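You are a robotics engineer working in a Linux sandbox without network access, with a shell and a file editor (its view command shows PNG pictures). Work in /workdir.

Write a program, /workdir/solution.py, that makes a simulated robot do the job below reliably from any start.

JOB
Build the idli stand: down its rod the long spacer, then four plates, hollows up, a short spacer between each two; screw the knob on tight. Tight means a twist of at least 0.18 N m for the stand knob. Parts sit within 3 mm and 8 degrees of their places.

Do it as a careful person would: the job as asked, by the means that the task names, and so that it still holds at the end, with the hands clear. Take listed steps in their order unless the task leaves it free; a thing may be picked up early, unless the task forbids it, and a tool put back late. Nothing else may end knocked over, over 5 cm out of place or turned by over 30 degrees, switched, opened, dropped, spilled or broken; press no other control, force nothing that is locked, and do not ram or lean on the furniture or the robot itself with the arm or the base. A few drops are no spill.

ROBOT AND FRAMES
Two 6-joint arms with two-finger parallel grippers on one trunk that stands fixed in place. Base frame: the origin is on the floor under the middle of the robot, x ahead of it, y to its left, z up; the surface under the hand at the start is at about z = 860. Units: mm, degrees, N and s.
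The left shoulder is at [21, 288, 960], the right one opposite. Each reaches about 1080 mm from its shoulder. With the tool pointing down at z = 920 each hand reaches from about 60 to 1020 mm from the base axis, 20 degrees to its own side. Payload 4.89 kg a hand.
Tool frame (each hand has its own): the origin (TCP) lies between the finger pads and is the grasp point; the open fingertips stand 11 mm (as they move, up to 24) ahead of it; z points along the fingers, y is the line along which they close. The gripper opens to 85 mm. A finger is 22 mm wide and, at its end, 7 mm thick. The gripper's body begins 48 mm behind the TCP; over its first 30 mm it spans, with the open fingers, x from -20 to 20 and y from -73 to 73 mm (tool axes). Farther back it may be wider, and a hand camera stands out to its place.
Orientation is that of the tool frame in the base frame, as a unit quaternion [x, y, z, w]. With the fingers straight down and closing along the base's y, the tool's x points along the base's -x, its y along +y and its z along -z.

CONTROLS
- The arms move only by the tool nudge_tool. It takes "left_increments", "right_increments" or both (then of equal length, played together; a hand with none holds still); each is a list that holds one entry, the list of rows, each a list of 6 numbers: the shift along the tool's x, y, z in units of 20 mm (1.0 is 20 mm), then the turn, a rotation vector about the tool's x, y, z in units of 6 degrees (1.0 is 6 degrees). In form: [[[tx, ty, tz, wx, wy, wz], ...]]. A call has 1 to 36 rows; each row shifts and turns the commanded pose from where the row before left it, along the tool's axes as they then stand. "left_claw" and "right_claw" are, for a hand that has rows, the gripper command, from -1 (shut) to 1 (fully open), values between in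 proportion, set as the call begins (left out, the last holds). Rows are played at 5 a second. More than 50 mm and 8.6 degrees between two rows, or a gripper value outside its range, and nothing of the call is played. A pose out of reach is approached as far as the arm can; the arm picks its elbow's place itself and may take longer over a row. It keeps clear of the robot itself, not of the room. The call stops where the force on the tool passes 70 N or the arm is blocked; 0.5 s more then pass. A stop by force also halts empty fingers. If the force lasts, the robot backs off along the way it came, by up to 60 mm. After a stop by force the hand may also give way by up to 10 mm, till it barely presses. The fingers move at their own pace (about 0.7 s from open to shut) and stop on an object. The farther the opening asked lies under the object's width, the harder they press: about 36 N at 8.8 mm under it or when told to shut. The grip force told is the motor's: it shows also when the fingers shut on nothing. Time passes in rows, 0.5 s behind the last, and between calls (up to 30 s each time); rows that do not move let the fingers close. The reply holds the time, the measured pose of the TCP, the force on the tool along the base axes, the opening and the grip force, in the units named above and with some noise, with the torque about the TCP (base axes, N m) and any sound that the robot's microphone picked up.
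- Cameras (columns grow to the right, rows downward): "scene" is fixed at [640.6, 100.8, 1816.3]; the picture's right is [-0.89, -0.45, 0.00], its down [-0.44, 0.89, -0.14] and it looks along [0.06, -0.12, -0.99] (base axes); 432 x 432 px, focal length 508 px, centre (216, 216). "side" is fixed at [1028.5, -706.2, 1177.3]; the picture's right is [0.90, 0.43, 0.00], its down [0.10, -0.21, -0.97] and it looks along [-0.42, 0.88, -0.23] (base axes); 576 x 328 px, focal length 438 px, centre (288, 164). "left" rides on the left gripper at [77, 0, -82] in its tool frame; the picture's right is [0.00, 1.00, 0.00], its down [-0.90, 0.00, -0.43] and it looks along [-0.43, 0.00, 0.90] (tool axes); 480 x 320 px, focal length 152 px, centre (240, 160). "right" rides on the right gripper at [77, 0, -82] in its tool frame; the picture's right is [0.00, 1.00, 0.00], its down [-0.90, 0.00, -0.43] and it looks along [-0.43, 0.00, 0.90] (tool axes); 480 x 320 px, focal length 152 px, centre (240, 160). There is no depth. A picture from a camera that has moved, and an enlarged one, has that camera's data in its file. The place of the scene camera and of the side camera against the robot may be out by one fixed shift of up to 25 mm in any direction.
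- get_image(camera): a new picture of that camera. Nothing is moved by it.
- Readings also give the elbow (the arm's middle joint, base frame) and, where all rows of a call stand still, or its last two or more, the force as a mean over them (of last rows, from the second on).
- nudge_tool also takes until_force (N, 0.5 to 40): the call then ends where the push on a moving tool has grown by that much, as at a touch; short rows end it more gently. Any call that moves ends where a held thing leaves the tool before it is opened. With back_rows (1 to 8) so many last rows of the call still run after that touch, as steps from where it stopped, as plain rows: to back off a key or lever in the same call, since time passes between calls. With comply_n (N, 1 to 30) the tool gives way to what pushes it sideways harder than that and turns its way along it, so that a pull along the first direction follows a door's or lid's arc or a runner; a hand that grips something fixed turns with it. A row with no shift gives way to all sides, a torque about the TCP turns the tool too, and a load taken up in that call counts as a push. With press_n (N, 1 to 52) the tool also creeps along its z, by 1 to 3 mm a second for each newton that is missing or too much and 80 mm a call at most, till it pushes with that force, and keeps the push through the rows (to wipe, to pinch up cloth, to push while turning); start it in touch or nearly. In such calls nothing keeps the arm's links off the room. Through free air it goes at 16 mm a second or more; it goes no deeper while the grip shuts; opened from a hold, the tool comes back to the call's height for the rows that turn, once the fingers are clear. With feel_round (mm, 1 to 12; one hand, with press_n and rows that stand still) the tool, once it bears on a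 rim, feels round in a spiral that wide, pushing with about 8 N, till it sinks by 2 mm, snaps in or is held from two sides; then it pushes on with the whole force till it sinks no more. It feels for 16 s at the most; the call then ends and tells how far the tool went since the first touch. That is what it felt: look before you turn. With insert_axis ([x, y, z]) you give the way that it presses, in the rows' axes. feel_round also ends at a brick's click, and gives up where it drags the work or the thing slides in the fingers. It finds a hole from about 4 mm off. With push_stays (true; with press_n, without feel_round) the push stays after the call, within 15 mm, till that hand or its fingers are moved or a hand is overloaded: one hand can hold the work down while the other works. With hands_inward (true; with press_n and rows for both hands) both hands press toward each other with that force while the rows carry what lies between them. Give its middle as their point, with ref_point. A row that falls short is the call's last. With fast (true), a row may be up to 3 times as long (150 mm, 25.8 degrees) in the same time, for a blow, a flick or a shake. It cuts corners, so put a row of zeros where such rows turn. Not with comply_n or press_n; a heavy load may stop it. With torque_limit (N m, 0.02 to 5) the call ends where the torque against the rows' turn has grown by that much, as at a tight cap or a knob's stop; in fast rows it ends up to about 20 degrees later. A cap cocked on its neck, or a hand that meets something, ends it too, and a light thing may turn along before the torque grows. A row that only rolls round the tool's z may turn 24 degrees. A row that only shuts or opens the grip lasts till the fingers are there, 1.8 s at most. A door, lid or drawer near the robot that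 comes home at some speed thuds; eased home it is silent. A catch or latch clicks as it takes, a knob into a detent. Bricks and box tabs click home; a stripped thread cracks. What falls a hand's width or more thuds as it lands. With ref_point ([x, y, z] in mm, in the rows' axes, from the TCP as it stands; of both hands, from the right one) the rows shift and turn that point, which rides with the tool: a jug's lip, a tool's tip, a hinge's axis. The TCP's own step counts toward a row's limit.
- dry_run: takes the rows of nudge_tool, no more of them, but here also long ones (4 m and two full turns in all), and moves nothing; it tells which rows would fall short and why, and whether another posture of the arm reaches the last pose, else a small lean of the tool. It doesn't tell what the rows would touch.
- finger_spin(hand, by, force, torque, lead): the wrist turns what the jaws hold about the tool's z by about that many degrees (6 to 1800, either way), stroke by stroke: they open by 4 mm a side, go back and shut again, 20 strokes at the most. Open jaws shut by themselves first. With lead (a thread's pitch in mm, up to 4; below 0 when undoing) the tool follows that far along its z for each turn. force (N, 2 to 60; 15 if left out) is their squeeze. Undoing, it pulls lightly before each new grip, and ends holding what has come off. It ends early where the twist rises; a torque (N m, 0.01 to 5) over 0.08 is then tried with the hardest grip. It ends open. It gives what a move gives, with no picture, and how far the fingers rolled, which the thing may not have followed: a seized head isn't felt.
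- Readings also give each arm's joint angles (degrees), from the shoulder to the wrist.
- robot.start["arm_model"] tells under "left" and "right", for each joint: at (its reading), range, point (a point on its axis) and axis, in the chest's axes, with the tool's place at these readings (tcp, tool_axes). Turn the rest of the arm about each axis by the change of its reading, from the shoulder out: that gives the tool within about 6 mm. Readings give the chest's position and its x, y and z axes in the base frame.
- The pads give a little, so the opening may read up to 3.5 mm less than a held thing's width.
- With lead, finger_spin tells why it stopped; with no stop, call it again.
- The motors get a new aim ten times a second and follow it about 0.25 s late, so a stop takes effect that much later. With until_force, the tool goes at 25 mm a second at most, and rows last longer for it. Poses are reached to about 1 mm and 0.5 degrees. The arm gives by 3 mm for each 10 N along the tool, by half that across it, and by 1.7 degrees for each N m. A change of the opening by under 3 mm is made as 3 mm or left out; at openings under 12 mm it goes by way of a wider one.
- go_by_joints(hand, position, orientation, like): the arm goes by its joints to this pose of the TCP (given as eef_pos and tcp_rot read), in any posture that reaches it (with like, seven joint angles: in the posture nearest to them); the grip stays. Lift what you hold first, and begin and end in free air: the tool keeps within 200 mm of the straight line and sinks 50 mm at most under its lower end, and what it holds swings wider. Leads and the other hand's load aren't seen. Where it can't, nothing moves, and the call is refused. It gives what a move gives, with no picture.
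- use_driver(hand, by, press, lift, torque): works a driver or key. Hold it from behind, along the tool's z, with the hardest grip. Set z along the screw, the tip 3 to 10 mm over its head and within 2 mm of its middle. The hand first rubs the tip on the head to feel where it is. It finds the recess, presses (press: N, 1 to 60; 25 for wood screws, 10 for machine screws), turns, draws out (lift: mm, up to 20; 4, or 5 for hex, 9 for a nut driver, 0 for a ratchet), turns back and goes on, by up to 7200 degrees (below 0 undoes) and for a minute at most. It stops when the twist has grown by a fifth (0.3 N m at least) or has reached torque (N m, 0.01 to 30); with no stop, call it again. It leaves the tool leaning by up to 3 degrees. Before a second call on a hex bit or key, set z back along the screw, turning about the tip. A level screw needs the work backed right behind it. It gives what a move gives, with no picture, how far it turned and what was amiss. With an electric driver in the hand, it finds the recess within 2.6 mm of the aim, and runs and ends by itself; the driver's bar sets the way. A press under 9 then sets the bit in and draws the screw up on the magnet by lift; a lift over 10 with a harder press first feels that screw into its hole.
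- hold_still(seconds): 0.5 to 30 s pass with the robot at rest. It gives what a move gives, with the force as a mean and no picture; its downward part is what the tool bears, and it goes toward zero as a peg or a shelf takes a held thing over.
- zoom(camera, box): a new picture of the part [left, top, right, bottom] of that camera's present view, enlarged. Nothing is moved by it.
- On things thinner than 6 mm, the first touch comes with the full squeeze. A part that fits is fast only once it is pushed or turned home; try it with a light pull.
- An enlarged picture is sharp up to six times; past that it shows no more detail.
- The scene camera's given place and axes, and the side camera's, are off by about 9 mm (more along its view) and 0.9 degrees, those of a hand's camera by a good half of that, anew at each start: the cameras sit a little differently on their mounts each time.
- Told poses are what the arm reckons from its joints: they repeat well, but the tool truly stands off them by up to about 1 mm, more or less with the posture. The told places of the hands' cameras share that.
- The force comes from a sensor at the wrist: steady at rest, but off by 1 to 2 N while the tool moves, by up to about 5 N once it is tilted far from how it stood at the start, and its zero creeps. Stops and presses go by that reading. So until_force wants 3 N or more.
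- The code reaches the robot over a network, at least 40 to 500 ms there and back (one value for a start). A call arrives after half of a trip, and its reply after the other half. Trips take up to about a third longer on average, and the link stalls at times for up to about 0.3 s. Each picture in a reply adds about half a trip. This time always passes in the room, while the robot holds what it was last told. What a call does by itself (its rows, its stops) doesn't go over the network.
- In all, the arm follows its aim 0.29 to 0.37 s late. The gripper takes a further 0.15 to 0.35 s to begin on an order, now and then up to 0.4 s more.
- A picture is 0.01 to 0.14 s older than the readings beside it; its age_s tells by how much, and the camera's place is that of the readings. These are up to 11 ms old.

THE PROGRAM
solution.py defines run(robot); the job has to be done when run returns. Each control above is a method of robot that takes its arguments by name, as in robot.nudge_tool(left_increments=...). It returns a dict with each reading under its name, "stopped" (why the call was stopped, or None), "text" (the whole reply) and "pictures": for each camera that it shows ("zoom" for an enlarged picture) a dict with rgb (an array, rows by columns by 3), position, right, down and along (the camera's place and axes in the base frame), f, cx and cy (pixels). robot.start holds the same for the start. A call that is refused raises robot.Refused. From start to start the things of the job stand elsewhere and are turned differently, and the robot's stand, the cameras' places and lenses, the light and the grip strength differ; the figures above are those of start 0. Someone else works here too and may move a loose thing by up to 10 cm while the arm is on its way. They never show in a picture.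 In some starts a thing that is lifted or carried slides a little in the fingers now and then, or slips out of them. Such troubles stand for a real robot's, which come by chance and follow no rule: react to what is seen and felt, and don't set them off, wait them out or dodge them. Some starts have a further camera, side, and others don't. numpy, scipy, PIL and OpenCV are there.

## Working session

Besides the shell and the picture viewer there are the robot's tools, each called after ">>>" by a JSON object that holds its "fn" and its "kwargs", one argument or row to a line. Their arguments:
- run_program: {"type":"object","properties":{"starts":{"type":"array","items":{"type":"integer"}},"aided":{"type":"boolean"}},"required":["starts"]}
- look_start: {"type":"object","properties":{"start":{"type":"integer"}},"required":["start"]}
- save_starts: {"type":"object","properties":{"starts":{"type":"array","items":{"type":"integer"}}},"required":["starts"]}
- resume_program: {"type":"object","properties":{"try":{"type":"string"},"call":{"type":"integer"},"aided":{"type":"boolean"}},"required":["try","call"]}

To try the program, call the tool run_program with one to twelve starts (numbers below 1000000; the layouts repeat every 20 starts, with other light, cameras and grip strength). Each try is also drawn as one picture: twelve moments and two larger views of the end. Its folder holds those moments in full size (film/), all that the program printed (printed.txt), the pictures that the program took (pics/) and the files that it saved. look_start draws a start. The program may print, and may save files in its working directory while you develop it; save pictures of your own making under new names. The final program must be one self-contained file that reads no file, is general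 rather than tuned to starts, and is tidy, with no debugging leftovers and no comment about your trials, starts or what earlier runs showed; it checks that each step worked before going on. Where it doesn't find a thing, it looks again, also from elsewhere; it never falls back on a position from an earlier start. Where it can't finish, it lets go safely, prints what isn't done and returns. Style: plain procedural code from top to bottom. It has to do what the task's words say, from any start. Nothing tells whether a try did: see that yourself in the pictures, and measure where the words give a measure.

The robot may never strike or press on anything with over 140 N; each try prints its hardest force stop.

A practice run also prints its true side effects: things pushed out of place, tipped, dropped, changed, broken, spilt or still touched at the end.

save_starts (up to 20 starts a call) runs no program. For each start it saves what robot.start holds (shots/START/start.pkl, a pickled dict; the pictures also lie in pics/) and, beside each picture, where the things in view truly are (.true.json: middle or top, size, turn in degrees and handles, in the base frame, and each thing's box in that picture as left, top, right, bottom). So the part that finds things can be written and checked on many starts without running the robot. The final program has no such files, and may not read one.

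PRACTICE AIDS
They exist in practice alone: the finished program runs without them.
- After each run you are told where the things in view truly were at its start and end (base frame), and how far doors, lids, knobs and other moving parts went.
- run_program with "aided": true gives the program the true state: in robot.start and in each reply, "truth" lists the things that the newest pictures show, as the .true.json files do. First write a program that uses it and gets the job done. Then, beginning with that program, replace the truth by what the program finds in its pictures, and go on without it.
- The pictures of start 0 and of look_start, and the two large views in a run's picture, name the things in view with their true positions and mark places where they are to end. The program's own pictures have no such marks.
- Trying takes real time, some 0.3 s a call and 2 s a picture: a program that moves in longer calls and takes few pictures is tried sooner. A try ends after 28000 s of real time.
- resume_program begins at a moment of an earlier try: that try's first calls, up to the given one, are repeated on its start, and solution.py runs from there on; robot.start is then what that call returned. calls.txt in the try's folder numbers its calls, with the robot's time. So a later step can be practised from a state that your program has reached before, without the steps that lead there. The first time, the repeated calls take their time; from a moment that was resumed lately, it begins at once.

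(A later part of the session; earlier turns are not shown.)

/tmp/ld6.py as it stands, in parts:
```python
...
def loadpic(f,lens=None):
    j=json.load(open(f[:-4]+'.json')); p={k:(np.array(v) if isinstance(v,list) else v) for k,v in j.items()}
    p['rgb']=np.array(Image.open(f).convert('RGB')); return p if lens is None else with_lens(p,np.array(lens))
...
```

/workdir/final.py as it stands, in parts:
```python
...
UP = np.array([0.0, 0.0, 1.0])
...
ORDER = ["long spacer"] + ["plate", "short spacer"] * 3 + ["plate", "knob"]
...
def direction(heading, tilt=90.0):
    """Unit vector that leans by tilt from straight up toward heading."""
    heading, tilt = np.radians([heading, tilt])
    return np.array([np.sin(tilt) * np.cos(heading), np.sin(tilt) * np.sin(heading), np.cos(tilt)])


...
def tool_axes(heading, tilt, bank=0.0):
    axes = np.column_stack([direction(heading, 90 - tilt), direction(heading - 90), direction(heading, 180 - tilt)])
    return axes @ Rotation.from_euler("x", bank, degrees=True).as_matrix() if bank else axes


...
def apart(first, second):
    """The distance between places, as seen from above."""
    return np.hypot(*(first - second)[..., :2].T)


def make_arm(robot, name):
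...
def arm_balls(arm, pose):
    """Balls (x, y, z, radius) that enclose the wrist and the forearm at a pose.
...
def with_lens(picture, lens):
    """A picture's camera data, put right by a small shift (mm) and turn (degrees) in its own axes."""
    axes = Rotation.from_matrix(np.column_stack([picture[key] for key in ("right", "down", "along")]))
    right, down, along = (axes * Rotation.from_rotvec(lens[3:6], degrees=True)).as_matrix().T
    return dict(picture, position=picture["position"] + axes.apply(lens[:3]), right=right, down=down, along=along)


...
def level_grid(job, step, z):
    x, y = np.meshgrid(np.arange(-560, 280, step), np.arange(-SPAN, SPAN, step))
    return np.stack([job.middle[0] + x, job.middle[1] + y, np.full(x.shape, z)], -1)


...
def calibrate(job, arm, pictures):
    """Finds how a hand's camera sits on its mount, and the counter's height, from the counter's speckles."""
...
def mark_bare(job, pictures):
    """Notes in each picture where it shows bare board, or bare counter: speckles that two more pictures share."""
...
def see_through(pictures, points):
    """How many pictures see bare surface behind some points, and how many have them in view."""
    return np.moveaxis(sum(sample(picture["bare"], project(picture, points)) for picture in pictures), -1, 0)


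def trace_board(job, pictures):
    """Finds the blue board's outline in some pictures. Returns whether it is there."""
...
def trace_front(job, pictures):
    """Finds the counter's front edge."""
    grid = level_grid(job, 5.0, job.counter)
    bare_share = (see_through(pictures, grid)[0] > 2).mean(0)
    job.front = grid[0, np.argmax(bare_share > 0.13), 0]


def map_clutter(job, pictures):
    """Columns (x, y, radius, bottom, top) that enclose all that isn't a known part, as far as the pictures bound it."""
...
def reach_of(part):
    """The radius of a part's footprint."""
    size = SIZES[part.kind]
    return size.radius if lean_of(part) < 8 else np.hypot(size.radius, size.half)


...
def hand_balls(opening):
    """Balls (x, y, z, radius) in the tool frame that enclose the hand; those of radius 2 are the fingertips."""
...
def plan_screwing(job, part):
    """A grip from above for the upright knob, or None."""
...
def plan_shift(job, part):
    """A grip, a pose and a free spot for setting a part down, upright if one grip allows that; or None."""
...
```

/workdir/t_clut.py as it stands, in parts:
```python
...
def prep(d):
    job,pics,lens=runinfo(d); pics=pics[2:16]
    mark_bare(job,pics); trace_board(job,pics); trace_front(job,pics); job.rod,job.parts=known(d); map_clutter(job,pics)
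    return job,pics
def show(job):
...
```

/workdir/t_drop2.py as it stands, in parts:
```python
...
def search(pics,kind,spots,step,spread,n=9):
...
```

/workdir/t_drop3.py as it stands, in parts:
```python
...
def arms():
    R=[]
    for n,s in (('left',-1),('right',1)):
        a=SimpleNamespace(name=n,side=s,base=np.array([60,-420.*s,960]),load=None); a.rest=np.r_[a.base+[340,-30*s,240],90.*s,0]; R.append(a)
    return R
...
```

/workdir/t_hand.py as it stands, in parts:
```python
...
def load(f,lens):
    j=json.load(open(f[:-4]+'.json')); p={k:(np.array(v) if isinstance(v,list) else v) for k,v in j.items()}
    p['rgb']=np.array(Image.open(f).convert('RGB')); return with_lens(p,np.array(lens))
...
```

>>> {"fn": "resume_program", "kwargs": {
  "try": "051_start419",
  "call": 386,
  "aided": true
}}

```text
start 419: the program ran to its end; ended at 3345 s after 1221 calls; force stops 0; side effects: none; picture: runs/053_start419/film.png
truly, at the start (base frame, mm): long spacer middle [725.0, -90.0, 881.0], turned -90.0 degrees; idli plate middle [700.0, 175.0, 880.0], turned -90.0 degrees; short spacer middle [664.0, -140.0, 875.0], turned 98.0 degrees; idli plate middle [850.0, 175.0, 880.0], turned -65.0 degrees; short spacer middle [683.0, -196.0, 875.0], turned 164.0 degrees; idli plate middle [850.0, 0.0, 880.0], turned -40.0 degrees; short spacer middle [665.0, -90.0, 875.0], turned -90.0 degrees; idli plate middle [850.0, -175.0, 880.0], turned -15.0 degrees; stand knob middle [612.0, -40.0, 874.0], turned 130.0 degrees; coconut half middle [690.0, -440.0, 885.0], turned -90.0 degrees; peanut meal bowl middle [650.0, -540.0, 879.0], turned -90.0 degrees; coconut scraper crank middle [910.0, -377.0, 970.0], turned to 0.0 degrees (shut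 0.0, open 360.0); spice box lid middle [750.0, -730.0, 932.0], turned -90.0 degrees; round spice box middle [750.0, -730.0, 888.0], turned -90.0 degrees; idli stand foot middle [700.0, 0.0, 944.0], turned -90.0 degrees
truly, at the end (base frame, mm): idli plate middle [701.0, -1.0, 940.0], turned -114.0 degrees; short spacer middle [701.0, -1.0, 958.0], turned 126.0 degrees; idli plate middle [700.0, 0.0, 999.0], turned -171.0 degrees; short spacer middle [700.0, 0.0, 988.0], turned 173.0 degrees; idli plate middle [700.0, -1.0, 910.0], turned -8.0 degrees; idli plate middle [701.0, -1.0, 969.0], turned -38.0 degrees; stand knob middle [132.0, -138.0, 59.0], turned 14.0 degrees; peanut meal bowl middle [650.0, -540.0, 879.0], turned -90.0 degrees; coconut half middle [690.0, -440.0, 885.0], turned -90.0 degrees
truly, parts that move: coconut scraper crank turns from 0 (shut) to 360 (open) degrees: 0 at the start, 0 to 0 on the way, 0 at the end; third top prep drawer slides from 0 (shut) to 290 (open) mm: 0 at the start, 0 to 0 on the way, 0 at the end; second top prep drawer slides from 0 (shut) to 290 (open) mm: 0 at the start, 0 to 0 on the way, 0 at the end; lime press lever turns from 0 (shut) to 100 (open) degrees: 100 at the start, 100 to 100 on the way, 100 at the end; puri press lid turns from 0 (shut) to 100 (open) degrees: 100 at the start, 100 to 100 on the way, 100 at the end; coffee mill crank turns from 0 (shut) to 360 (open) degrees: 0 at the start, 0 to 0 on the way, 0 at the end
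Not finished: no knob was found. Still to be put on: knob.
cpu 362
```

```bash
cd /workdir; cp final.py solution.py; grep -v "fit_near\|fit_loose\|enlist.*False\|inspect\|calibrate\|trace_" runs/053_start419/log.txt | cut -c1-190 | awk '/next_part knob/{f=1} f' | head -90
```

```text
 351  1458 - next_part knob = knob@[612.1 -38.4 874. ] lean0.0 fit1.02 (err[ 0.1  1.6 -0. ] T0)  
 351  1458 - plan_screwing knob@[612.1 -38.4 874. ] lean0.0 fit1.02 (err[ 0.1  1.6 -0. ] T0) = None  
 351  1458 > shift_part  knob@[612.1 -38.4 874. ] lean0.0 fit1.02 (err[ 0.1  1.6 -0. ] T0)
 351  1458   - plan_shift knob@[612.1 -38.4 874. ] lean0.0 fit1.02 (err[ 0.1  1.6 -0. ] T0) = (<left [ 603.4  -40.8  889.5 -165.   -30. ] way[-26.6  -7.1  47.6] w28 g41 sc135>,<left [ 664.3 
 351  1458   > pick_up  knob@[612.1 -38.4 874. ] lean0.0 fit1.02 (err[ 0.1  1.6 -0. ] T0) <left [ 603.4  -40.8  889.5 -165.   -30. ] way[-26.6  -7.1  47.6] w28 g41 sc135>
 351  1458     > reach_round  knob@[612.1 -38.4 874. ] lean0.0 fit1.02 (err[ 0.1  1.6 -0. ] T0) <left [ 603.4  -40.8  889.5 -165.   -30. ] way[-26.6  -7.1  47.6] w28 g41 sc135>
 355  1477       - feel [ 576.8  -47.9  937.2 -165.   -30. ] = 2.33 at[576.8 -48.4 934.9] F[0.8 1.5 0. ] Tz-0.06 op53.6 G0.1 
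 359  1483       - feel [ 604.3  -42.2  889.5 -165.   -30. ] = 0.15 at[604.4 -41.7 889. ] F[ 0.3  1.6 -0.3] Tz-0.07 op41.6 G0.0 
 359  1483     < reach_round = True  
 361  1488     - feel [ 577.7  -49.2  937.1 -165.   -30. ] = 0.16 at[577.  -49.2 937.4] F[ 1.2  1.7 -1.2] Tz-0.09 op28.9 G35.2 
 362  1491   < pick_up = True  
 362  1491   > set_down  left <left [ 664.3 -222.3  901.5 -165.   -30. ] way[ 0.  0. 35.] w28 g41 sc39>
 364  1498     !! STOP stopped in row 16 (left hand): the held thing left the tool; the commanded pose is now the measured one
 364  1498     |  heard: thud
 364  1498     - feel [ 664.3 -222.3  936.5 -165.   -30. ] = 73.76 at[ 664.3 -222.6 1010.3] F[ 1.1  1.7 -0.5] Tz-0.07 op0.0 G27.7 
 365  1501     |  heard: thud
 366  1503     - feel [ 664.2 -222.4 1045.3 -165.   -30. ] = 0.10 at[ 664.2 -222.5 1045.8] F[ 1.3  1.5 -1.3] Tz-0.08 op41.6 G0.0 
 367  1504   < set_down = None  
 367  1504   > track_down  knob [ 673. -220.  868.]
 374  1517     > take_stock 
 791  2414       - map_clutter [..] = None 1751 
 791  2414     < take_stock = None  147s
 791  2414   < track_down = None  149s
 791  2414 < shift_part = None  151s
 791  2414 > take_stock 
1217  3340   - map_clutter [..] = None 1752 
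1217  3340 < take_stock = None  161s
1217  3340 > set_down  left
1217  3340 < set_down = None  
1217  3340 > set_down  right
1217  3340 < set_down = None  
```

```bash
cd /workdir; rm -rf src_v9; cp -r src src_v9; cmp final.py solution.py && echo "solution.py is the clean build"; diff runs/051_start419/solution.py solution.py; python3 -m py_compile solution.py && awk 'length>120' solution.py | wc -l; grep -c "open(\|truth\|_SKIP" solution.py
```

```text
solution.py is the clean build
956,957c956,957
<     spots = level_grid(job, 40.0, 0.0).reshape(-1, 3)
<     spots = spots[(np.abs(off_board(job, spots)) > reach_of(part) + 15) & (spots[:, 0] > job.front + 150)
---
>     spots, radius = level_grid(job, 25.0, 0.0).reshape(-1, 3), reach_of(part)
>     spots = spots[(np.abs(off_board(job, spots)) > min(radius + 15, 68)) & (spots[:, 0] > job.front + 110)
965,966c965,967
<         if gap > reach_of(part) + 25 and min(apart(spot, arm.base) for arm in arms) < 720:
<             score = gap - apart(spot, part.middle) / 10 + min(spot[0] - job.front, 300) / 5
---
>         if gap > radius + 12:
>             stretch = max(min(apart(spot, arm.base) for arm in arms) - 700, job.front + 170 - spot[0], 0)
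>             score = gap - stretch - apart(spot, part.middle) / 10 + min(spot[0] - job.front, 300) / 5
968c969
<     return [spot for _, spot in sorted(scored, key=lambda entry: -entry[0])[:12]]
---
>     return [spot for _, spot in sorted(scored, key=lambda entry: -entry[0])[:30]]
0
0
```

>>> {"fn": "run_program", "kwargs": {
  "starts": [430,431,432,433,434,435,436,437,438,439]
}}

```text
start 430: the program ran to its end; ended at 887 s after 424 calls; force stops 0; side effects: none; picture: runs/054_start430/film.png
truly, at the start (base frame, mm): long spacer middle [625.0, 60.0, 881.0], turned -90.0 degrees; idli plate middle [600.0, 325.0, 880.0], turned -90.0 degrees; short spacer middle [565.0, 0.0, 875.0], turned -90.0 degrees; idli plate middle [750.0, 325.0, 880.0], turned -65.0 degrees; short spacer middle [565.0, -60.0, 875.0], turned -90.0 degrees; idli plate middle [750.0, 150.0, 880.0], turned -40.0 degrees; short spacer middle [546.0, 72.0, 875.0], turned -67.0 degrees; idli plate middle [750.0, -25.0, 880.0], turned -15.0 degrees; stand knob middle [510.0, -2.0, 874.0], turned 44.0 degrees; coconut half middle [590.0, -290.0, 885.0], turned -90.0 degrees; coconut scraper crank middle [810.0, -227.0, 970.0], turned to 0.0 degrees (shut 0.0, open 360.0); idli stand foot middle [600.0, 150.0, 944.0], turned -90.0 degrees; peanut meal bowl middle [550.0, -390.0, 879.0], turned -90.0 degrees; blue parts board middle [675.0, 150.0, 864.0], turned -90.0 degrees; rolling pin middle [700.0, 485.0, 879.0], turned -90.0 degrees; coffee mill crank middle [930.0, -10.0, 974.0], turned to 0.0 degrees (shut 0.0, open 360.0)
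truly, at the end (base frame, mm): long spacer middle [600.0, 151.0, 893.0], turned 7.0 degrees; idli plate middle [600.0, 151.0, 940.0], turned -125.0 degrees; short spacer middle [600.0, 151.0, 959.0], turned 161.0 degrees; idli plate middle [600.0, 151.0, 970.0], turned -105.0 degrees; short spacer middle [600.0, 151.0, 989.0], turned -84.0 degrees; idli plate middle [600.0, 151.0, 910.0], turned -59.0 degrees; short spacer middle [600.0, 151.0, 929.0], turned -54.0 degrees; idli plate middle [600.0, 151.0, 1000.0], turned 25.0 degrees; stand knob middle [600.0, 151.0, 1026.0], turned 39.0 degrees; peanut meal bowl middle [550.0, -390.0, 879.0], turned -90.0 degrees; spice box lid middle [650.0, -580.0, 932.0], turned -90.0 degrees; coconut half middle [590.0, -290.0, 885.0], turned -90.0 degrees; round spice box middle [650.0, -580.0, 888.0], turned -90.0 degrees; rolling pin middle [700.0, 485.0, 879.0], turned -90.0 degrees; round rolling board middle [635.0, 650.0, 877.0], turned -90.0 degrees
truly, parts that move: coconut scraper crank turns from 0 (shut) to 360 (open) degrees: 0 at the start, 0 to 0 on the way, 0 at the end; coffee mill crank turns from 0 (shut) to 360 (open) degrees: 0 at the start, 0 to 0 on the way, 0 at the end; lime press lever turns from 0 (shut) to 100 (open) degrees: 100 at the start, 100 to 100 on the way, 100 at the end; puri press lid turns from 0 (shut) to 100 (open) degrees: 100 at the start, 100 to 100 on the way, 100 at the end
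The stand is built; its knob took a twist of 0.34 N m.

start 431: the program ran to its end; ended at 1603 s after 662 calls; force stops 0; side effects: none; picture: runs/054_start431/film.png
truly, at the start (base frame, mm): long spacer middle [775.0, 10.0, 881.0], turned -90.0 degrees; idli plate middle [750.0, 275.0, 880.0], turned -90.0 degrees; short spacer middle [715.0, -50.0, 875.0], turned -90.0 degrees; idli plate middle [900.0, 275.0, 880.0], turned -65.0 degrees; short spacer middle [715.0, -110.0, 875.0], turned -90.0 degrees; idli plate middle [900.0, 100.0, 880.0], turned -40.0 degrees; short spacer middle [733.0, -4.0, 875.0], turned 104.0 degrees; idli plate middle [900.0, -75.0, 880.0], turned -15.0 degrees; stand knob middle [767.0, -155.0, 882.0], turned 76.0 degrees; coconut half middle [740.0, -340.0, 885.0], turned -90.0 degrees; peanut meal bowl middle [700.0, -440.0, 879.0], turned -90.0 degrees; coconut scraper crank middle [960.0, -277.0, 970.0], turned to 0.0 degrees (shut 0.0, open 360.0); idli stand foot middle [750.0, 100.0, 944.0], turned -90.0 degrees
truly, at the end (base frame, mm): long spacer middle [751.0, 100.0, 893.0], turned -91.0 degrees; idli plate middle [751.0, 100.0, 940.0], turned -109.0 degrees; short spacer middle [751.0, 100.0, 959.0], turned -121.0 degrees; idli plate middle [751.0, 100.0, 970.0], turned -141.0 degrees; short spacer middle [751.0, 100.0, 989.0], turned -121.0 degrees; idli plate middle [751.0, 100.0, 910.0], turned -82.0 degrees; short spacer middle [751.0, 100.0, 929.0], turned 116.0 degrees; idli plate middle [751.0, 100.0, 1000.0], turned -20.0 degrees; stand knob middle [751.0, 100.0, 1026.0], turned 58.0 degrees; peanut meal bowl middle [700.0, -440.0, 879.0], turned -90.0 degrees
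truly, parts that move: coconut scraper crank turns from 0 (shut) to 360 (open) degrees: 0 at the start, 0 to 0 on the way, 0 at the end; coffee mill crank turns from 0 (shut) to 360 (open) degrees: 0 at the start, 0 to 0 on the way, 0 at the end
The stand is built; its knob took a twist of 0.31 N m.

start 432: the program ran to its end; ended at 1301 s after 545 calls; force stops 0; side effects: none; picture: runs/054_start432/film.png
truly, at the start (base frame, mm): long spacer middle [675.0, -90.0, 881.0], turned -90.0 degrees; idli plate middle [650.0, 175.0, 880.0], turned -90.0 degrees; short spacer middle [615.0, -150.0, 875.0], turned -90.0 degrees; idli plate middle [800.0, 175.0, 880.0], turned -65.0 degrees; short spacer middle [615.0, -210.0, 875.0], turned -90.0 degrees; idli plate middle [800.0, 0.0, 880.0], turned -40.0 degrees; short spacer middle [615.0, -90.0, 875.0], turned -90.0 degrees; idli plate middle [800.0, -175.0, 880.0], turned -15.0 degrees; stand knob middle [581.0, -310.0, 874.0], turned 57.0 degrees; coconut half middle [640.0, -440.0, 885.0], turned -90.0 degrees; coconut scraper crank middle [860.0, -377.0, 970.0], turned to 0.0 degrees (shut 0.0, open 360.0); peanut meal bowl middle [600.0, -540.0, 879.0], turned -90.0 degrees; idli stand foot middle [650.0, 0.0, 944.0], turned -90.0 degrees; blue parts board middle [725.0, 0.0, 864.0], turned -90.0 degrees; spice box lid middle [700.0, -730.0, 932.0], turned -90.0 degrees; round spice box middle [700.0, -730.0, 888.0], turned -90.0 degrees
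truly, at the end (base frame, mm): long spacer middle [651.0, 0.0, 893.0], turned -69.0 degrees; idli plate middle [651.0, 0.0, 940.0], turned -93.0 degrees; short spacer middle [650.0, 0.0, 929.0], turned -54.0 degrees; idli plate middle [650.0, 0.0, 1000.0], turned -96.0 degrees; short spacer middle [650.0, 0.0, 989.0], turned -51.0 degrees; idli plate middle [651.0, 0.0, 910.0], turned -19.0 degrees; short spacer middle [650.0, 0.0, 959.0], turned -79.0 degrees; idli plate middle [650.0, 0.0, 970.0], turned 11.0 degrees; stand knob middle [650.0, 0.0, 1026.0], turned 157.0 degrees; peanut meal bowl middle [600.0, -540.0, 879.0], turned -90.0 degrees; coconut half middle [640.0, -440.0, 885.0], turned -90.0 degrees; round rolling board middle [685.0, 500.0, 877.0], turned -90.0 degrees; oil bowl middle [600.0, 675.0, 880.0], turned -90.0 degrees
truly, parts that move: coconut scraper crank turns from 0 (shut) to 360 (open) degrees: 0 at the start, 0 to 0 on the way, 0 at the end; third top prep drawer slides from 0 (shut) to 290 (open) mm: 0 at the start, 0 to 0 on the way, 0 at the end; coffee mill crank turns from 0 (shut) to 360 (open) degrees: 0 at the start, 0 to 0 on the way, 0 at the end; second top prep drawer slides from 0 (shut) to 290 (open) mm: 0 at the start, 0 to 0 on the way, 0 at the end; lime press lever turns from 0 (shut) to 100 (open) degrees: 100 at the start, 100 to 100 on the way, 100 at the end; puri press lid turns from 0 (shut) to 100 (open) degrees: 100 at the start, 100 to 100 on the way, 100 at the end
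The stand is built; its knob took a twist of 0.32 N m.

start 433: the program ran to its end; ended at 1100 s after 467 calls; force stops 0; side effects: none; picture: runs/054_start433/film.png
truly, at the start (base frame, mm): long spacer middle [625.0, -90.0, 881.0], turned -90.0 degrees; idli plate middle [600.0, 175.0, 880.0], turned -90.0 degrees; short spacer middle [565.0, -150.0, 875.0], turned -90.0 degrees; idli plate middle [750.0, 175.0, 880.0], turned -65.0 degrees; short spacer middle [553.0, -203.0, 875.0], turned 101.0 degrees; idli plate middle [750.0, 0.0, 880.0], turned -40.0 degrees; short spacer middle [553.0, -77.0, 875.0], turned -56.0 degrees; idli plate middle [750.0, -175.0, 880.0], turned -15.0 degrees; stand knob middle [619.0, -238.0, 882.0], turned -151.0 degrees; coconut half middle [590.0, -440.0, 885.0], turned -90.0 degrees; idli stand foot middle [600.0, 0.0, 944.0], turned -90.0 degrees; peanut meal bowl middle [550.0, -540.0, 879.0], turned -90.0 degrees; coconut scraper crank middle [810.0, -377.0, 970.0], turned to 0.0 degrees (shut 0.0, open 360.0); blue parts board middle [675.0, 0.0, 864.0], turned -90.0 degrees; rolling pin middle [700.0, 335.0, 879.0], turned -90.0 degrees; spice box lid middle [650.0, -730.0, 932.0], turned -90.0 degrees
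truly, at the end (base frame, mm): long spacer middle [599.0, -2.0, 893.0], turned -50.0 degrees; idli plate middle [599.0, -2.0, 940.0], turned -96.0 degrees; short spacer middle [599.0, -2.0, 959.0], turned -107.0 degrees; idli plate middle [599.0, -2.0, 1000.0], turned -95.0 degrees; short spacer middle [599.0, -2.0, 989.0], turned 110.0 degrees; idli plate middle [599.0, -2.0, 910.0], turned -8.0 degrees; short spacer middle [599.0, -2.0, 929.0], turned -51.0 degrees; idli plate middle [599.0, -2.0, 970.0], turned 18.0 degrees; stand knob middle [599.0, -2.0, 1026.0], turned 114.0 degrees; coconut half middle [590.0, -440.0, 885.0], turned -90.0 degrees; peanut meal bowl middle [550.0, -540.0, 879.0], turned -90.0 degrees; round rolling board middle [635.0, 500.0, 877.0], turned -90.0 degrees; oil bowl middle [550.0, 675.0, 880.0], turned -90.0 degrees
truly, parts that move: coconut scraper crank turns from 0 (shut) to 360 (open) degrees: 0 at the start, 0 to 0 on the way, 0 at the end; lime press lever turns from 0 (shut) to 100 (open) degrees: 100 at the start, 100 to 100 on the way, 100 at the end; coffee mill crank turns from 0 (shut) to 360 (open) degrees: 0 at the start, 0 to 0 on the way, 0 at the end; puri press lid turns from 0 (shut) to 100 (open) degrees: 100 at the start, 100 to 100 on the way, 100 at the end
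The stand is built; its knob took a twist of 0.30 N m.

start 434: the program ran to its end; ended at 1035 s after 458 calls; force stops 0; side effects: none; picture: runs/054_start434/film.png
truly, at the start (base frame, mm): long spacer middle [721.0, 71.0, 881.0], turned -171.0 degrees; idli plate middle [700.0, 325.0, 880.0], turned -90.0 degrees; short spacer middle [665.0, 0.0, 875.0], turned -90.0 degrees; idli plate middle [860.0, 356.0, 880.0], turned 10.0 degrees; short spacer middle [665.0, -60.0, 875.0], turned -90.0 degrees; idli plate middle [850.0, 150.0, 880.0], turned -40.0 degrees; short spacer middle [665.0, 60.0, 875.0], turned -90.0 degrees; idli plate middle [850.0, -25.0, 880.0], turned -15.0 degrees; stand knob middle [635.0, -131.0, 874.0], turned -177.0 degrees; idli stand foot middle [700.0, 150.0, 944.0], turned -90.0 degrees; coconut half middle [690.0, -290.0, 885.0], turned -90.0 degrees; peanut meal bowl middle [650.0, -390.0, 879.0], turned -90.0 degrees; blue parts board middle [775.0, 150.0, 864.0], turned -90.0 degrees; rolling pin middle [800.0, 485.0, 879.0], turned -90.0 degrees; coconut scraper crank middle [910.0, -227.0, 970.0], turned to 0.0 degrees (shut 0.0, open 360.0)
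truly, at the end (base frame, mm): long spacer middle [701.0, 149.0, 893.0], turned -162.0 degrees; idli plate middle [701.0, 149.0, 940.0], turned -86.0 degrees; short spacer middle [701.0, 149.0, 959.0], turned -111.0 degrees; idli plate middle [701.0, 149.0, 1000.0], turned -40.0 degrees; short spacer middle [701.0, 149.0, 989.0], turned -84.0 degrees; idli plate middle [701.0, 149.0, 910.0], turned -63.0 degrees; short spacer middle [701.0, 149.0, 929.0], turned -83.0 degrees; idli plate middle [701.0, 149.0, 970.0], turned 6.0 degrees; stand knob middle [701.0, 149.0, 1026.0], turned 63.0 degrees; peanut meal bowl middle [650.0, -390.0, 879.0], turned -90.0 degrees
truly, parts that move: coconut scraper crank turns from 0 (shut) to 360 (open) degrees: 0 at the start, 0 to 0 on the way, 0 at the end; lime press lever turns from 0 (shut) to 100 (open) degrees: 100 at the start, 100 to 100 on the way, 100 at the end; coffee mill crank turns from 0 (shut) to 360 (open) degrees: 0 at the start, 0 to 0 on the way, 0 at the end; puri press lid turns from 0 (shut) to 100 (open) degrees: 100 at the start, 100 to 100 on the way, 100 at the end
The stand is built; its knob took a twist of 0.30 N m.

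start 435: the program ran to its end; ended at 1222 s after 509 calls; force stops 0; side effects: none; picture: runs/054_start435/film.png
truly, at the start (base frame, mm): long spacer middle [605.0, -72.0, 881.0], turned 11.0 degrees; idli plate middle [600.0, 175.0, 880.0], turned -90.0 degrees; short spacer middle [565.0, -150.0, 875.0], turned -90.0 degrees; idli plate middle [750.0, 175.0, 880.0], turned -65.0 degrees; short spacer middle [565.0, -210.0, 875.0], turned -90.0 degrees; idli plate middle [750.0, 0.0, 880.0], turned -40.0 degrees; short spacer middle [565.0, -90.0, 875.0], turned -90.0 degrees; idli plate middle [750.0, -175.0, 880.0], turned -15.0 degrees; stand knob middle [474.0, -255.0, 874.0], turned -30.0 degrees; idli stand foot middle [600.0, 0.0, 944.0], turned -90.0 degrees; coconut half middle [590.0, -440.0, 885.0], turned -90.0 degrees; blue parts board middle [675.0, 0.0, 864.0], turned -90.0 degrees; coconut scraper crank middle [810.0, -377.0, 970.0], turned to 0.0 degrees (shut 0.0, open 360.0); peanut meal bowl middle [550.0, -540.0, 879.0], turned -90.0 degrees; third top prep drawer middle [390.0, 135.0, 717.0], slid to 0.0 (shut 0.0, open 290.0); rolling pin middle [700.0, 335.0, 879.0], turned -90.0 degrees
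truly, at the end (base frame, mm): long spacer middle [600.0, -1.0, 893.0], turned 42.0 degrees; idli plate middle [600.0, -1.0, 940.0], turned -90.0 degrees; short spacer middle [600.0, -1.0, 959.0], turned -105.0 degrees; idli plate middle [600.0, -1.0, 1000.0], turned -93.0 degrees; short spacer middle [600.0, -1.0, 989.0], turned -7.0 degrees; idli plate middle [600.0, -1.0, 910.0], turned -16.0 degrees; short spacer middle [600.0, -1.0, 929.0], turned -95.0 degrees; idli plate middle [600.0, -1.0, 970.0], turned 14.0 degrees; stand knob middle [600.0, -1.0, 1026.0], turned -147.0 degrees; coconut half middle [590.0, -440.0, 885.0], turned -90.0 degrees; peanut meal bowl middle [550.0, -540.0, 879.0], turned -90.0 degrees; round rolling board middle [635.0, 500.0, 877.0], turned -90.0 degrees; oil bowl middle [550.0, 675.0, 880.0], turned -90.0 degrees
truly, parts that move: coconut scraper crank turns from 0 (shut) to 360 (open) degrees: 0 at the start, 0 to 3.7 on the way, 2.9 at the end; third top prep drawer slides from 0 (shut) to 290 (open) mm: 0 at the start, 0 to 0 on the way, 0 at the end; coffee mill crank turns from 0 (shut) to 360 (open) degrees: 0 at the start, 0 to 0 on the way, 0 at the end; lime press lever turns from 0 (shut) to 100 (open) degrees: 100 at the start, 100 to 100 on the way, 100 at the end; puri press lid turns from 0 (shut) to 100 (open) degrees: 100 at the start, 100 to 100 on the way, 100 at the end
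The stand is built; its knob took a twist of 0.31 N m.

start 436: the program ran to its end; ended at 1086 s after 451 calls; force stops 0; side effects: none; picture: runs/054_start436/film.png
truly, at the start (base frame, mm): long spacer middle [613.0, 42.0, 881.0], turned 0.0 degrees; idli plate middle [600.0, 325.0, 880.0], turned -90.0 degrees; short spacer middle [578.0, 11.0, 875.0], turned 66.0 degrees; idli plate middle [750.0, 325.0, 880.0], turned -65.0 degrees; short spacer middle [565.0, -60.0, 875.0], turned -90.0 degrees; idli plate middle [750.0, 150.0, 880.0], turned -40.0 degrees; short spacer middle [565.0, 60.0, 875.0], turned -90.0 degrees; idli plate middle [750.0, -25.0, 880.0], turned -15.0 degrees; stand knob middle [542.0, -174.0, 874.0], turned -38.0 degrees; idli stand foot middle [600.0, 150.0, 944.0], turned -90.0 degrees; blue parts board middle [675.0, 150.0, 864.0], turned -90.0 degrees; coconut half middle [590.0, -290.0, 885.0], turned -90.0 degrees; rolling pin middle [700.0, 485.0, 879.0], turned -90.0 degrees; peanut meal bowl middle [550.0, -390.0, 879.0], turned -90.0 degrees; coconut scraper crank middle [810.0, -227.0, 970.0], turned to 0.0 degrees (shut 0.0, open 360.0)
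truly, at the end (base frame, mm): long spacer middle [599.0, 151.0, 893.0], turned 99.0 degrees; idli plate middle [599.0, 151.0, 940.0], turned -123.0 degrees; short spacer middle [599.0, 151.0, 959.0], turned 85.0 degrees; idli plate middle [599.0, 151.0, 970.0], turned -103.0 degrees; short spacer middle [599.0, 151.0, 989.0], turned -80.0 degrees; idli plate middle [600.0, 151.0, 910.0], turned -68.0 degrees; short spacer middle [599.0, 151.0, 929.0], turned 104.0 degrees; idli plate middle [599.0, 151.0, 1000.0], turned 28.0 degrees; stand knob middle [599.0, 151.0, 1026.0], turned 22.0 degrees; peanut meal bowl middle [550.0, -390.0, 879.0], turned -90.0 degrees; spice box lid middle [650.0, -580.0, 932.0], turned -90.0 degrees; coconut half middle [590.0, -290.0, 885.0], turned -90.0 degrees; round spice box middle [650.0, -580.0, 888.0], turned -90.0 degrees; rolling pin middle [700.0, 485.0, 879.0], turned -90.0 degrees; round rolling board middle [635.0, 650.0, 877.0], turned -90.0 degrees
truly, parts that move: coconut scraper crank turns from 0 (shut) to 360 (open) degrees: 0 at the start, 0 to 0 on the way, 0 at the end; lime press lever turns from 0 (shut) to 100 (open) degrees: 100 at the start, 100 to 100 on the way, 100 at the end; coffee mill crank turns from 0 (shut) to 360 (open) degrees: 0 at the start, 0 to 0 on the way, 0 at the end; puri press lid turns from 0 (shut) to 100 (open) degrees: 100 at the start, 100 to 100 on the way, 100 at the end
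The stand is built; its knob took a twist of 0.31 N m.

start 437: the program ran to its end; ended at 1138 s after 516 calls; force stops 0; side effects: none; picture: runs/054_start437/film.png
truly, at the start (base frame, mm): long spacer middle [676.0, -5.0, 881.0], turned 144.0 degrees; idli plate middle [650.0, 275.0, 880.0], turned -90.0 degrees; short spacer middle [623.0, -58.0, 875.0], turned 5.0 degrees; idli plate middle [803.0, 331.0, 880.0], turned -93.0 degrees; short spacer middle [615.0, -110.0, 875.0], turned -90.0 degrees; idli plate middle [800.0, 100.0, 880.0], turned -40.0 degrees; short spacer middle [615.0, 10.0, 875.0], turned -90.0 degrees; idli plate middle [800.0, -75.0, 880.0], turned -15.0 degrees; stand knob middle [682.0, -215.0, 874.0], turned -60.0 degrees; idli stand foot middle [650.0, 100.0, 944.0], turned -90.0 degrees; coconut half middle [640.0, -340.0, 885.0], turned -90.0 degrees; peanut meal bowl middle [600.0, -440.0, 879.0], turned -90.0 degrees; blue parts board middle [725.0, 100.0, 864.0], turned -90.0 degrees; coconut scraper crank middle [860.0, -277.0, 970.0], turned to 0.0 degrees (shut 0.0, open 360.0); rolling pin middle [750.0, 435.0, 879.0], turned -90.0 degrees
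truly, at the end (base frame, mm): long spacer middle [650.0, 100.0, 893.0], turned 143.0 degrees; idli plate middle [650.0, 100.0, 940.0], turned -105.0 degrees; short spacer middle [650.0, 100.0, 959.0], turned -104.0 degrees; idli plate middle [650.0, 99.0, 1000.0], turned -130.0 degrees; short spacer middle [650.0, 99.0, 989.0], turned -83.0 degrees; idli plate middle [650.0, 100.0, 910.0], turned -71.0 degrees; short spacer middle [650.0, 100.0, 929.0], turned -91.0 degrees; idli plate middle [650.0, 99.0, 970.0], turned 9.0 degrees; stand knob middle [650.0, 100.0, 1026.0], turned 123.0 degrees; peanut meal bowl middle [600.0, -440.0, 879.0], turned -90.0 degrees; coconut half middle [640.0, -340.0, 885.0], turned -90.0 degrees; spice box lid middle [700.0, -630.0, 932.0], turned -90.0 degrees
truly, parts that move: coconut scraper crank turns from 0 (shut) to 360 (open) degrees: 0 at the start, 0 to 0 on the way, 0 at the end; lime press lever turns from 0 (shut) to 100 (open) degrees: 100 at the start, 100 to 100 on the way, 100 at the end; coffee mill crank turns from 0 (shut) to 360 (open) degrees: 0 at the start, 0 to 0 on the way, 0 at the end
The stand is built; its knob took a twist of 0.30 N m.

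start 438: the program ran to its end; ended at 1504 s after 595 calls; force stops 0; side effects: none; picture: runs/054_start438/film.png
truly, at the start (base frame, mm): long spacer middle [775.0, 110.0, 881.0], turned -90.0 degrees; idli plate middle [750.0, 375.0, 880.0], turned -90.0 degrees; short spacer middle [724.0, 37.0, 875.0], turned -46.0 degrees; idli plate middle [900.0, 375.0, 880.0], turned -65.0 degrees; short spacer middle [715.0, -10.0, 875.0], turned -90.0 degrees; idli plate middle [900.0, 200.0, 880.0], turned -40.0 degrees; short spacer middle [725.0, 98.0, 875.0], turned -87.0 degrees; idli plate middle [900.0, 25.0, 880.0], turned -15.0 degrees; stand knob middle [767.0, -36.0, 882.0], turned 37.0 degrees; coconut half middle [740.0, -240.0, 885.0], turned -90.0 degrees; idli stand foot middle [750.0, 200.0, 944.0], turned -90.0 degrees; peanut meal bowl middle [700.0, -340.0, 879.0], turned -90.0 degrees; rolling pin middle [850.0, 535.0, 879.0], turned -90.0 degrees; blue parts board middle [825.0, 200.0, 864.0], turned -90.0 degrees; round rolling board middle [785.0, 700.0, 877.0], turned -90.0 degrees
truly, at the end (base frame, mm): long spacer middle [751.0, 201.0, 893.0], turned -97.0 degrees; idli plate middle [750.0, 201.0, 940.0], turned -126.0 degrees; short spacer middle [750.0, 201.0, 959.0], turned -64.0 degrees; idli plate middle [750.0, 201.0, 970.0], turned -98.0 degrees; short spacer middle [750.0, 201.0, 989.0], turned -91.0 degrees; idli plate middle [750.0, 201.0, 910.0], turned -46.0 degrees; short spacer middle [750.0, 201.0, 929.0], turned -142.0 degrees; idli plate middle [750.0, 201.0, 1000.0], turned 8.0 degrees; stand knob middle [750.0, 201.0, 1026.0], turned 57.0 degrees
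truly, parts that move: coconut scraper crank turns from 0 (shut) to 360 (open) degrees: 0 at the start, 0 to 0 on the way, 0 at the end; coffee mill crank turns from 0 (shut) to 360 (open) degrees: 0 at the start, 0 to 0 on the way, 0 at the end
The stand is built; its knob took a twist of 0.31 N m.

start 439: the program ran to its end; ended at 1005 s after 480 calls; force stops 0; side effects: none; picture: runs/054_start439/film.png
truly, at the start (base frame, mm): long spacer middle [725.0, -90.0, 881.0], turned -90.0 degrees; idli plate middle [700.0, 175.0, 880.0], turned -90.0 degrees; short spacer middle [664.0, -140.0, 875.0], turned 98.0 degrees; idli plate middle [850.0, 175.0, 880.0], turned -65.0 degrees; short spacer middle [683.0, -196.0, 875.0], turned 164.0 degrees; idli plate middle [850.0, 0.0, 880.0], turned -40.0 degrees; short spacer middle [665.0, -90.0, 875.0], turned -90.0 degrees; idli plate middle [850.0, -175.0, 880.0], turned -15.0 degrees; stand knob middle [612.0, -39.0, 874.0], turned 130.0 degrees; coconut half middle [690.0, -440.0, 885.0], turned -90.0 degrees; idli stand foot middle [700.0, 0.0, 944.0], turned -90.0 degrees; peanut meal bowl middle [650.0, -540.0, 879.0], turned -90.0 degrees; blue parts board middle [775.0, 0.0, 864.0], turned -90.0 degrees; rolling pin middle [800.0, 335.0, 879.0], turned -90.0 degrees
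truly, at the end (base frame, mm): long spacer middle [700.0, 0.0, 893.0], turned -69.0 degrees; idli plate middle [700.0, 0.0, 940.0], turned -97.0 degrees; short spacer middle [700.0, 0.0, 958.0], turned 128.0 degrees; idli plate middle [700.0, 0.0, 999.0], turned -57.0 degrees; short spacer middle [700.0, 0.0, 988.0], turned 164.0 degrees; idli plate middle [700.0, 0.0, 910.0], turned -19.0 degrees; short spacer middle [700.0, 0.0, 929.0], turned -99.0 degrees; idli plate middle [700.0, 0.0, 969.0], turned 1.0 degrees; stand knob middle [612.0, -39.0, 874.0], turned 130.0 degrees; peanut meal bowl middle [650.0, -540.0, 879.0], turned -90.0 degrees; coconut half middle [690.0, -440.0, 885.0], turned -90.0 degrees
truly, parts that move: coconut scraper crank turns from 0 (shut) to 360 (open) degrees: 0 at the start, 0 to 1.4 on the way, 1.3 at the end; lime press lever turns from 0 (shut) to 100 (open) degrees: 100 at the start, 100 to 100 on the way, 100 at the end; coffee mill crank turns from 0 (shut) to 360 (open) degrees: 0 at the start, 0 to 0 on the way, 0 at the end
Not finished: the knob lies where no hand can take it. Still to be put on: knob.
```

```bash
cd /workdir; for s in 435 439; do echo $s; ls runs/054_start$s/pics | grep "left.png\|right.png" | sort -n | tr '\n' ' ' | sed 's/.png//g' | cut -c1-900; echo; done; cat > t_re.py <<'E'
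from t_clut import *
class R: pass
def rebuild(d,first,rod,parts,done):
    r=R(); r.start=pickle.load(open('shots/%d/start.pkl'%(int(d.split('start')[1])%20),'rb'))
    job=SimpleNamespace(arms=[make_arm(r,'left'),make_arm(r,'right')],counter=860.,rod=np.array(rod,float),done=done,doubt=0,chance=np.random.default_rng(0))
    for a in job.arms: a.robot=None; a.reply=None; a.mount.pop('rgb')
    fs=[f for f in sorted(glob.glob(d+'/pics/*.png'),key=lambda f:int(os.path.basename(f).split('_')[0])) if re.search('(left|right).png',f) and '/000_' not in f]
    pics=[loadpic(f) for f in fs]; job.middle=np.array([850.,0]); trace_board(job,pics[:2]); job.middle=job.board.middle
    for a,own in zip(job.arms,(pics[2:9],pics[9:16])): calibrate(job,a,own)
    P=[with_lens(p,job.arms[k//7].lens) for k,p in enumerate(pics[first:first+14])]
    mark_bare(job,P); trace_board(job,P); trace_front(job,P)
    job.parts=[SimpleNamespace(kind=k,middle=np.array(m,float),axis=UP,fallen=False,fit=1) for k,m in parts]; map_clutter(job,P)
    return job
if __name__=='__main__':
    parts=[('knob',(612,-39,874)),('long spacer',(725,-90,881)),('plate',(700,175,880)),('plate',(850,175,880)),('plate',(850,0,880)),('plate',(850,-175,880)),('short spacer',(664,-140,875)),('short spacer',(683,-196,875)),('short spacer',(665,-90,875))]
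    job=rebuild('runs/054_start439',2,(700,0,1021),parts,[]); pickle.dump(job,open('data/job439.pkl','wb'))
    cv2.imwrite('v/m.png',cv2.resize(show(job),None,fx=1.3,fy=1.3))
    job.parts=job.parts[:1]; job.done=ORDER[:8]; k=job.parts[0]; C=job.clutter
    print(C[apart(C[:,:3],k.middle)<130]); print(plan_screwing(job,k) is not None, plan_shift(job,k) is not None)
E
python3 t_re.py
```

```text
435
000_left 000_right 004_left 008_right 011_left 014_left 017_left 019_left 021_left 024_left 026_left 030_right 032_right 035_right 038_right 040_right 042_right 045_right 

439
000_left 000_right 004_left 007_right 011_left 013_left 016_left 018_left 020_left 023_left 025_left 029_right 031_right 034_right 036_right 038_right 041_right 043_right 351_left 353_left 355_left 357_left 359_left 361_left 363_left 366_right 368_right 371_right 373_right 375_right 377_right 379_right 

[[608. -11.  10. 860. 877.]
 [620.  13.  10. 860. 877.]]
False False
```

View /workdir/runs/054_start435/film.png

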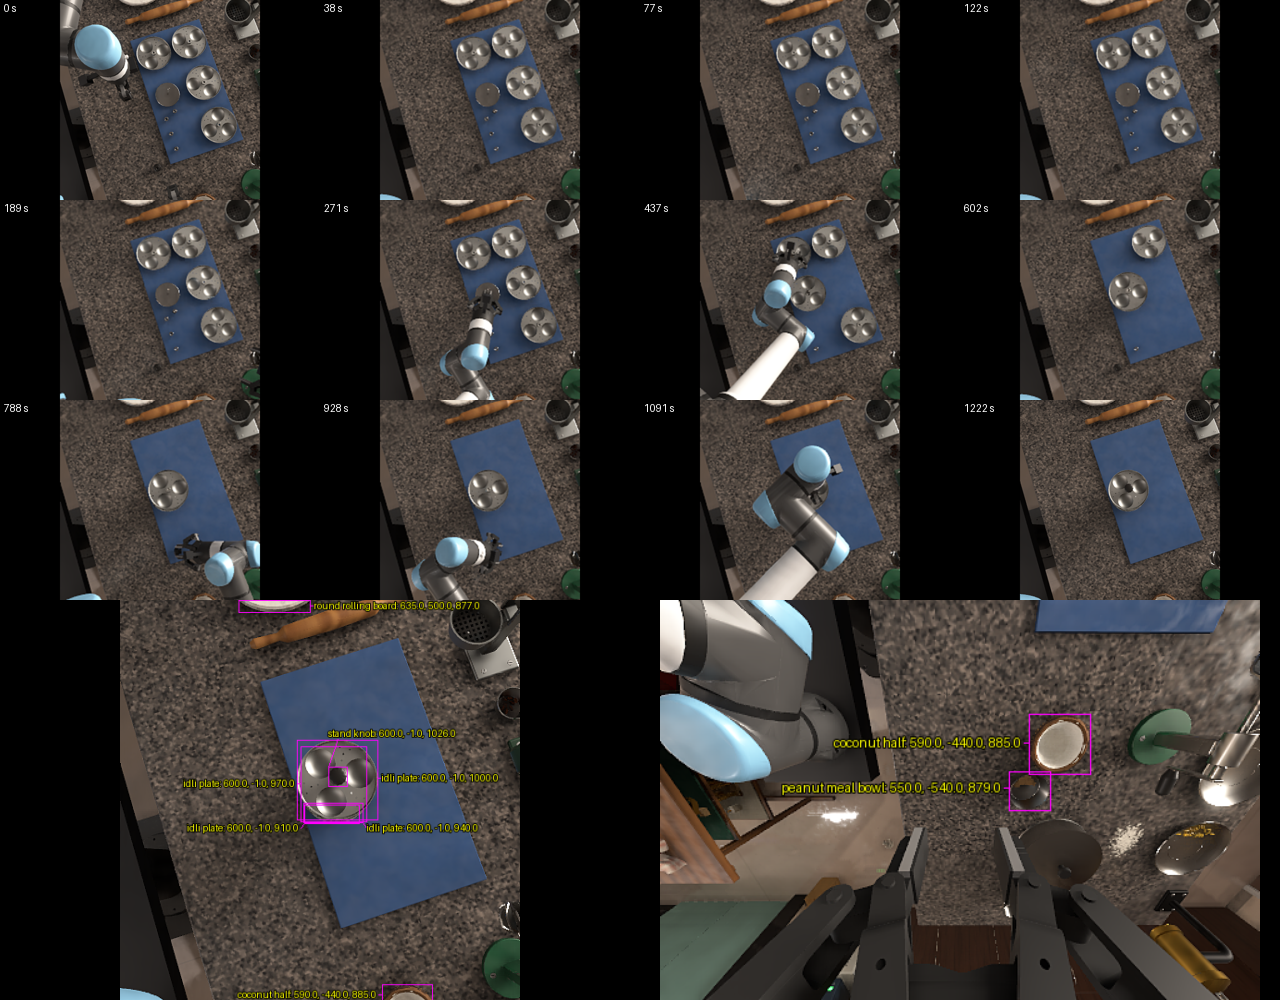

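```bash
cd /workdir; python3 - <<'E'
import json,glob
seen=set()
for f in glob.glob('shots/15/pics/*.true.json'):
    T=json.load(open(f)); T=T if isinstance(T,list) else T.get('things',T)
    for t in T:
        if t['name'] not in seen and not any(k in t['name'] for k in('idli','spacer','knob','drawer')):
            seen.add(t['name']); print({k:v for k,v in t.items() if k!='box'})
E
grep -l "on the way" runs/*/printed.txt 2>/dev/null | head -2
python3 - <<'E'
from PIL import Image
a=Image.open('/workdir/runs/054_start435/film/08_788s.png'); b=Image.open('/workdir/shots/15/pics/000_right.png')
im=Image.new('RGB',(a.width+b.width*3//2,max(a.height,b.height*3//2))); im.paste(a,(0,0)); im.paste(b.resize((b.width*3//2,b.height*3//2)),(a.width,0)); im.save('/workdir/v/m2.png'); print(im.size)
E
```

```text
{'name': 'coconut half', 'centre': [590.0, -440.0, 885.0], 'size': [108.0, 103.0, 49.0], 'yaw': -90.0, 'tilt': 0, 'foot_top_z': [860.0, 909.0]}
{'name': 'peanut meal bowl', 'centre': [550.0, -540.0, 879.0], 'size': [84.0, 84.0, 38.0], 'yaw': -90.0, 'tilt': 0, 'foot_top_z': [860.0, 898.0]}
{'name': 'coconut scraper crank', 'centre': [810.0, -377.0, 970.0], 'handles': [[810.0, -511.0, 920.0]], 'moves': 'turns', 'axis': [0.0, -1.0, 0.0], 'pivot': [810.0, -456.0, 985.0], 'now': 0.0, 'shut_open': [0.0, 360.0]}
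{'name': 'spice box lid', 'centre': [650.0, -730.0, 932.0], 'size': [208.0, 208.0, 34.0], 'yaw': -90.0, 'tilt': 0, 'foot_top_z': [915.0, 949.0], 'handles': [[650.0, -730.0, 942.0]]}
{'name': 'round spice box', 'centre': [650.0, -730.0, 888.0], 'size': [200.0, 196.0, 55.0], 'yaw': -90.0, 'tilt': 0, 'foot_top_z': [860.0, 915.0]}
(1360, 480)
```

View /workdir/v/m2.png

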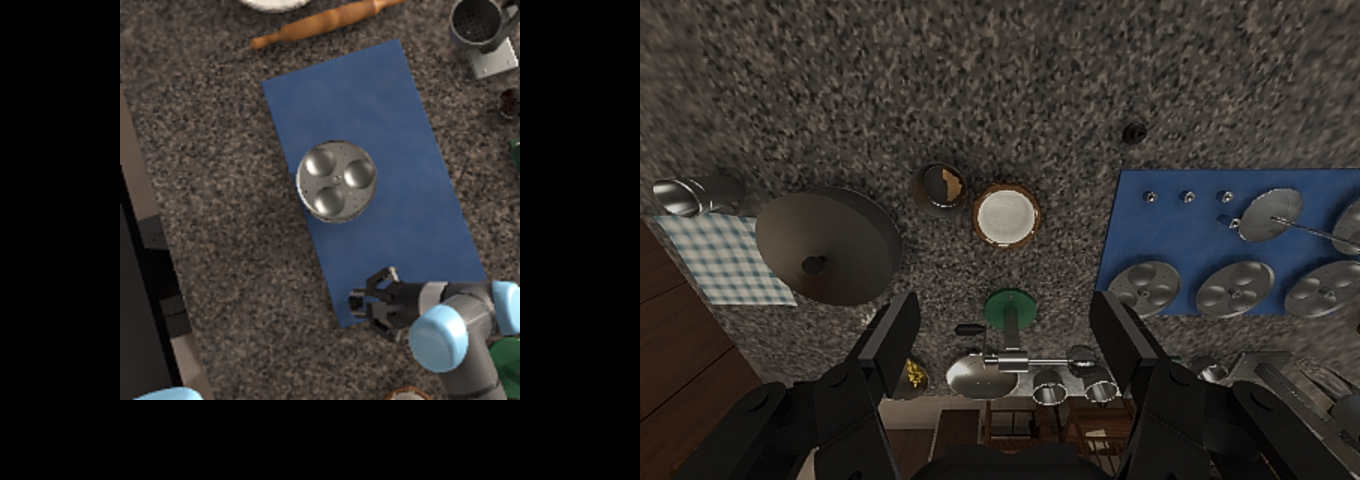

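```bash
cd /workdir; cat > t_scr.py <<'E'
from t_re import *
def poses(d,job):
    for f in sorted(glob.glob(d+'/pics/*zoom.json'),key=lambda f:int(os.path.basename(f).split('_')[0])):
        j=json.load(open(f)); m=job.arms[0].mount
        C=np.column_stack([j[k] for k in('right','down','along')]); M=np.column_stack([m[k] for k in('right','down','along')])
        A=C@M.T; p=np.array(j['position'])-A@m['position']
        if p[2]<1040:
            h=np.degrees(np.arctan2(A[1,1],A[0,1]))+90; t=np.degrees(np.arctan2(A[:,2]@direction(h),-A[2,2])); yield int(os.path.basename(f).split('_')[0]),p,h,t
if __name__=='__main__':
  job=pickle.load(open('data/job439.pkl','rb'))
  for d,c in (('runs/054_start435',(810,-377)),('runs/054_start439',(910,-377))):
    head=np.array([c[0],c[1]+70,985.]); print(d)
    for n,p,h,t in poses(d,job):
        for arm in job.arms:
            pose=np.r_[p-35*UP,arm.side*(arm.side*h%360),t]; B=arm_balls(arm,pose)
            if B is not None:
                H=hand_balls(40); B=np.vstack([B,np.c_[pose[:3]+H[:,:3]@tool_axes(*pose[3:]).T,H[:,3]]])
                g=np.linalg.norm(B[:,:3]-head,axis=1)-B[:,3]-30
                if g.min()<40: print('  ',n,arm.name,np.round(pose),'gap %.0f'%g.min(),'ball',g.argmin())
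E
python3 t_scr.py
```

```text
runs/054_start435
runs/054_start439
   329 right [ 850. -184.  907.  100.   45.] gap -17 ball 9
```

```bash
cd /workdir; cat > t_hull.py <<'E'
from t_clut import *
def hull(job,pics):
    cells=level_grid(job,12.0,job.counter); out=[]
    for h in range(12,220,10):
        b,s=see_through(pics,cells+h*UP); out.append((b,s))
    return cells,np.array(out)
ims=[]
for s in (44,43,52):
    job,pics=prep(f'runs/015_start{s}'); cells,H=hull(job,pics); print(s,job.rod)
    hs=np.arange(12,220,10)[:,None,None]
    a=show(job)
    occ=(H[:,0]<1.2)&(H[:,1]>=3); free=cells[...,0]>job.front+40
    for m,r in [(p.middle,reach_of(p)) for p in job.parts]+[(job.rod,69)]: free&=np.hypot(*(cells-m).T[:2]).T>r+12
    tops=(occ*(hs+5)).max(0)*free
    job.clutter=np.dstack([cells[...,:2],np.full(tops.shape,10.),cells[...,2],job.counter+tops])[tops>0]
    b=show(job)
    for im in (a,b): cv2.circle(im,tuple(int(v) for v in (job.rod[:2]+[210,-307]-job.middle+[560,540])/2),15,(255,0,255),1)
    ims.append(np.vstack([a[:330],b[:330]]))
cv2.imwrite('v/m.png',np.hstack(ims))
E
python3 t_hull.py
```

```text
44 [ 599.6    0.  1020.9]
43 [ 699.8   99.8 1020.9]
52 [ 649.9    0.4 1021.2]
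```

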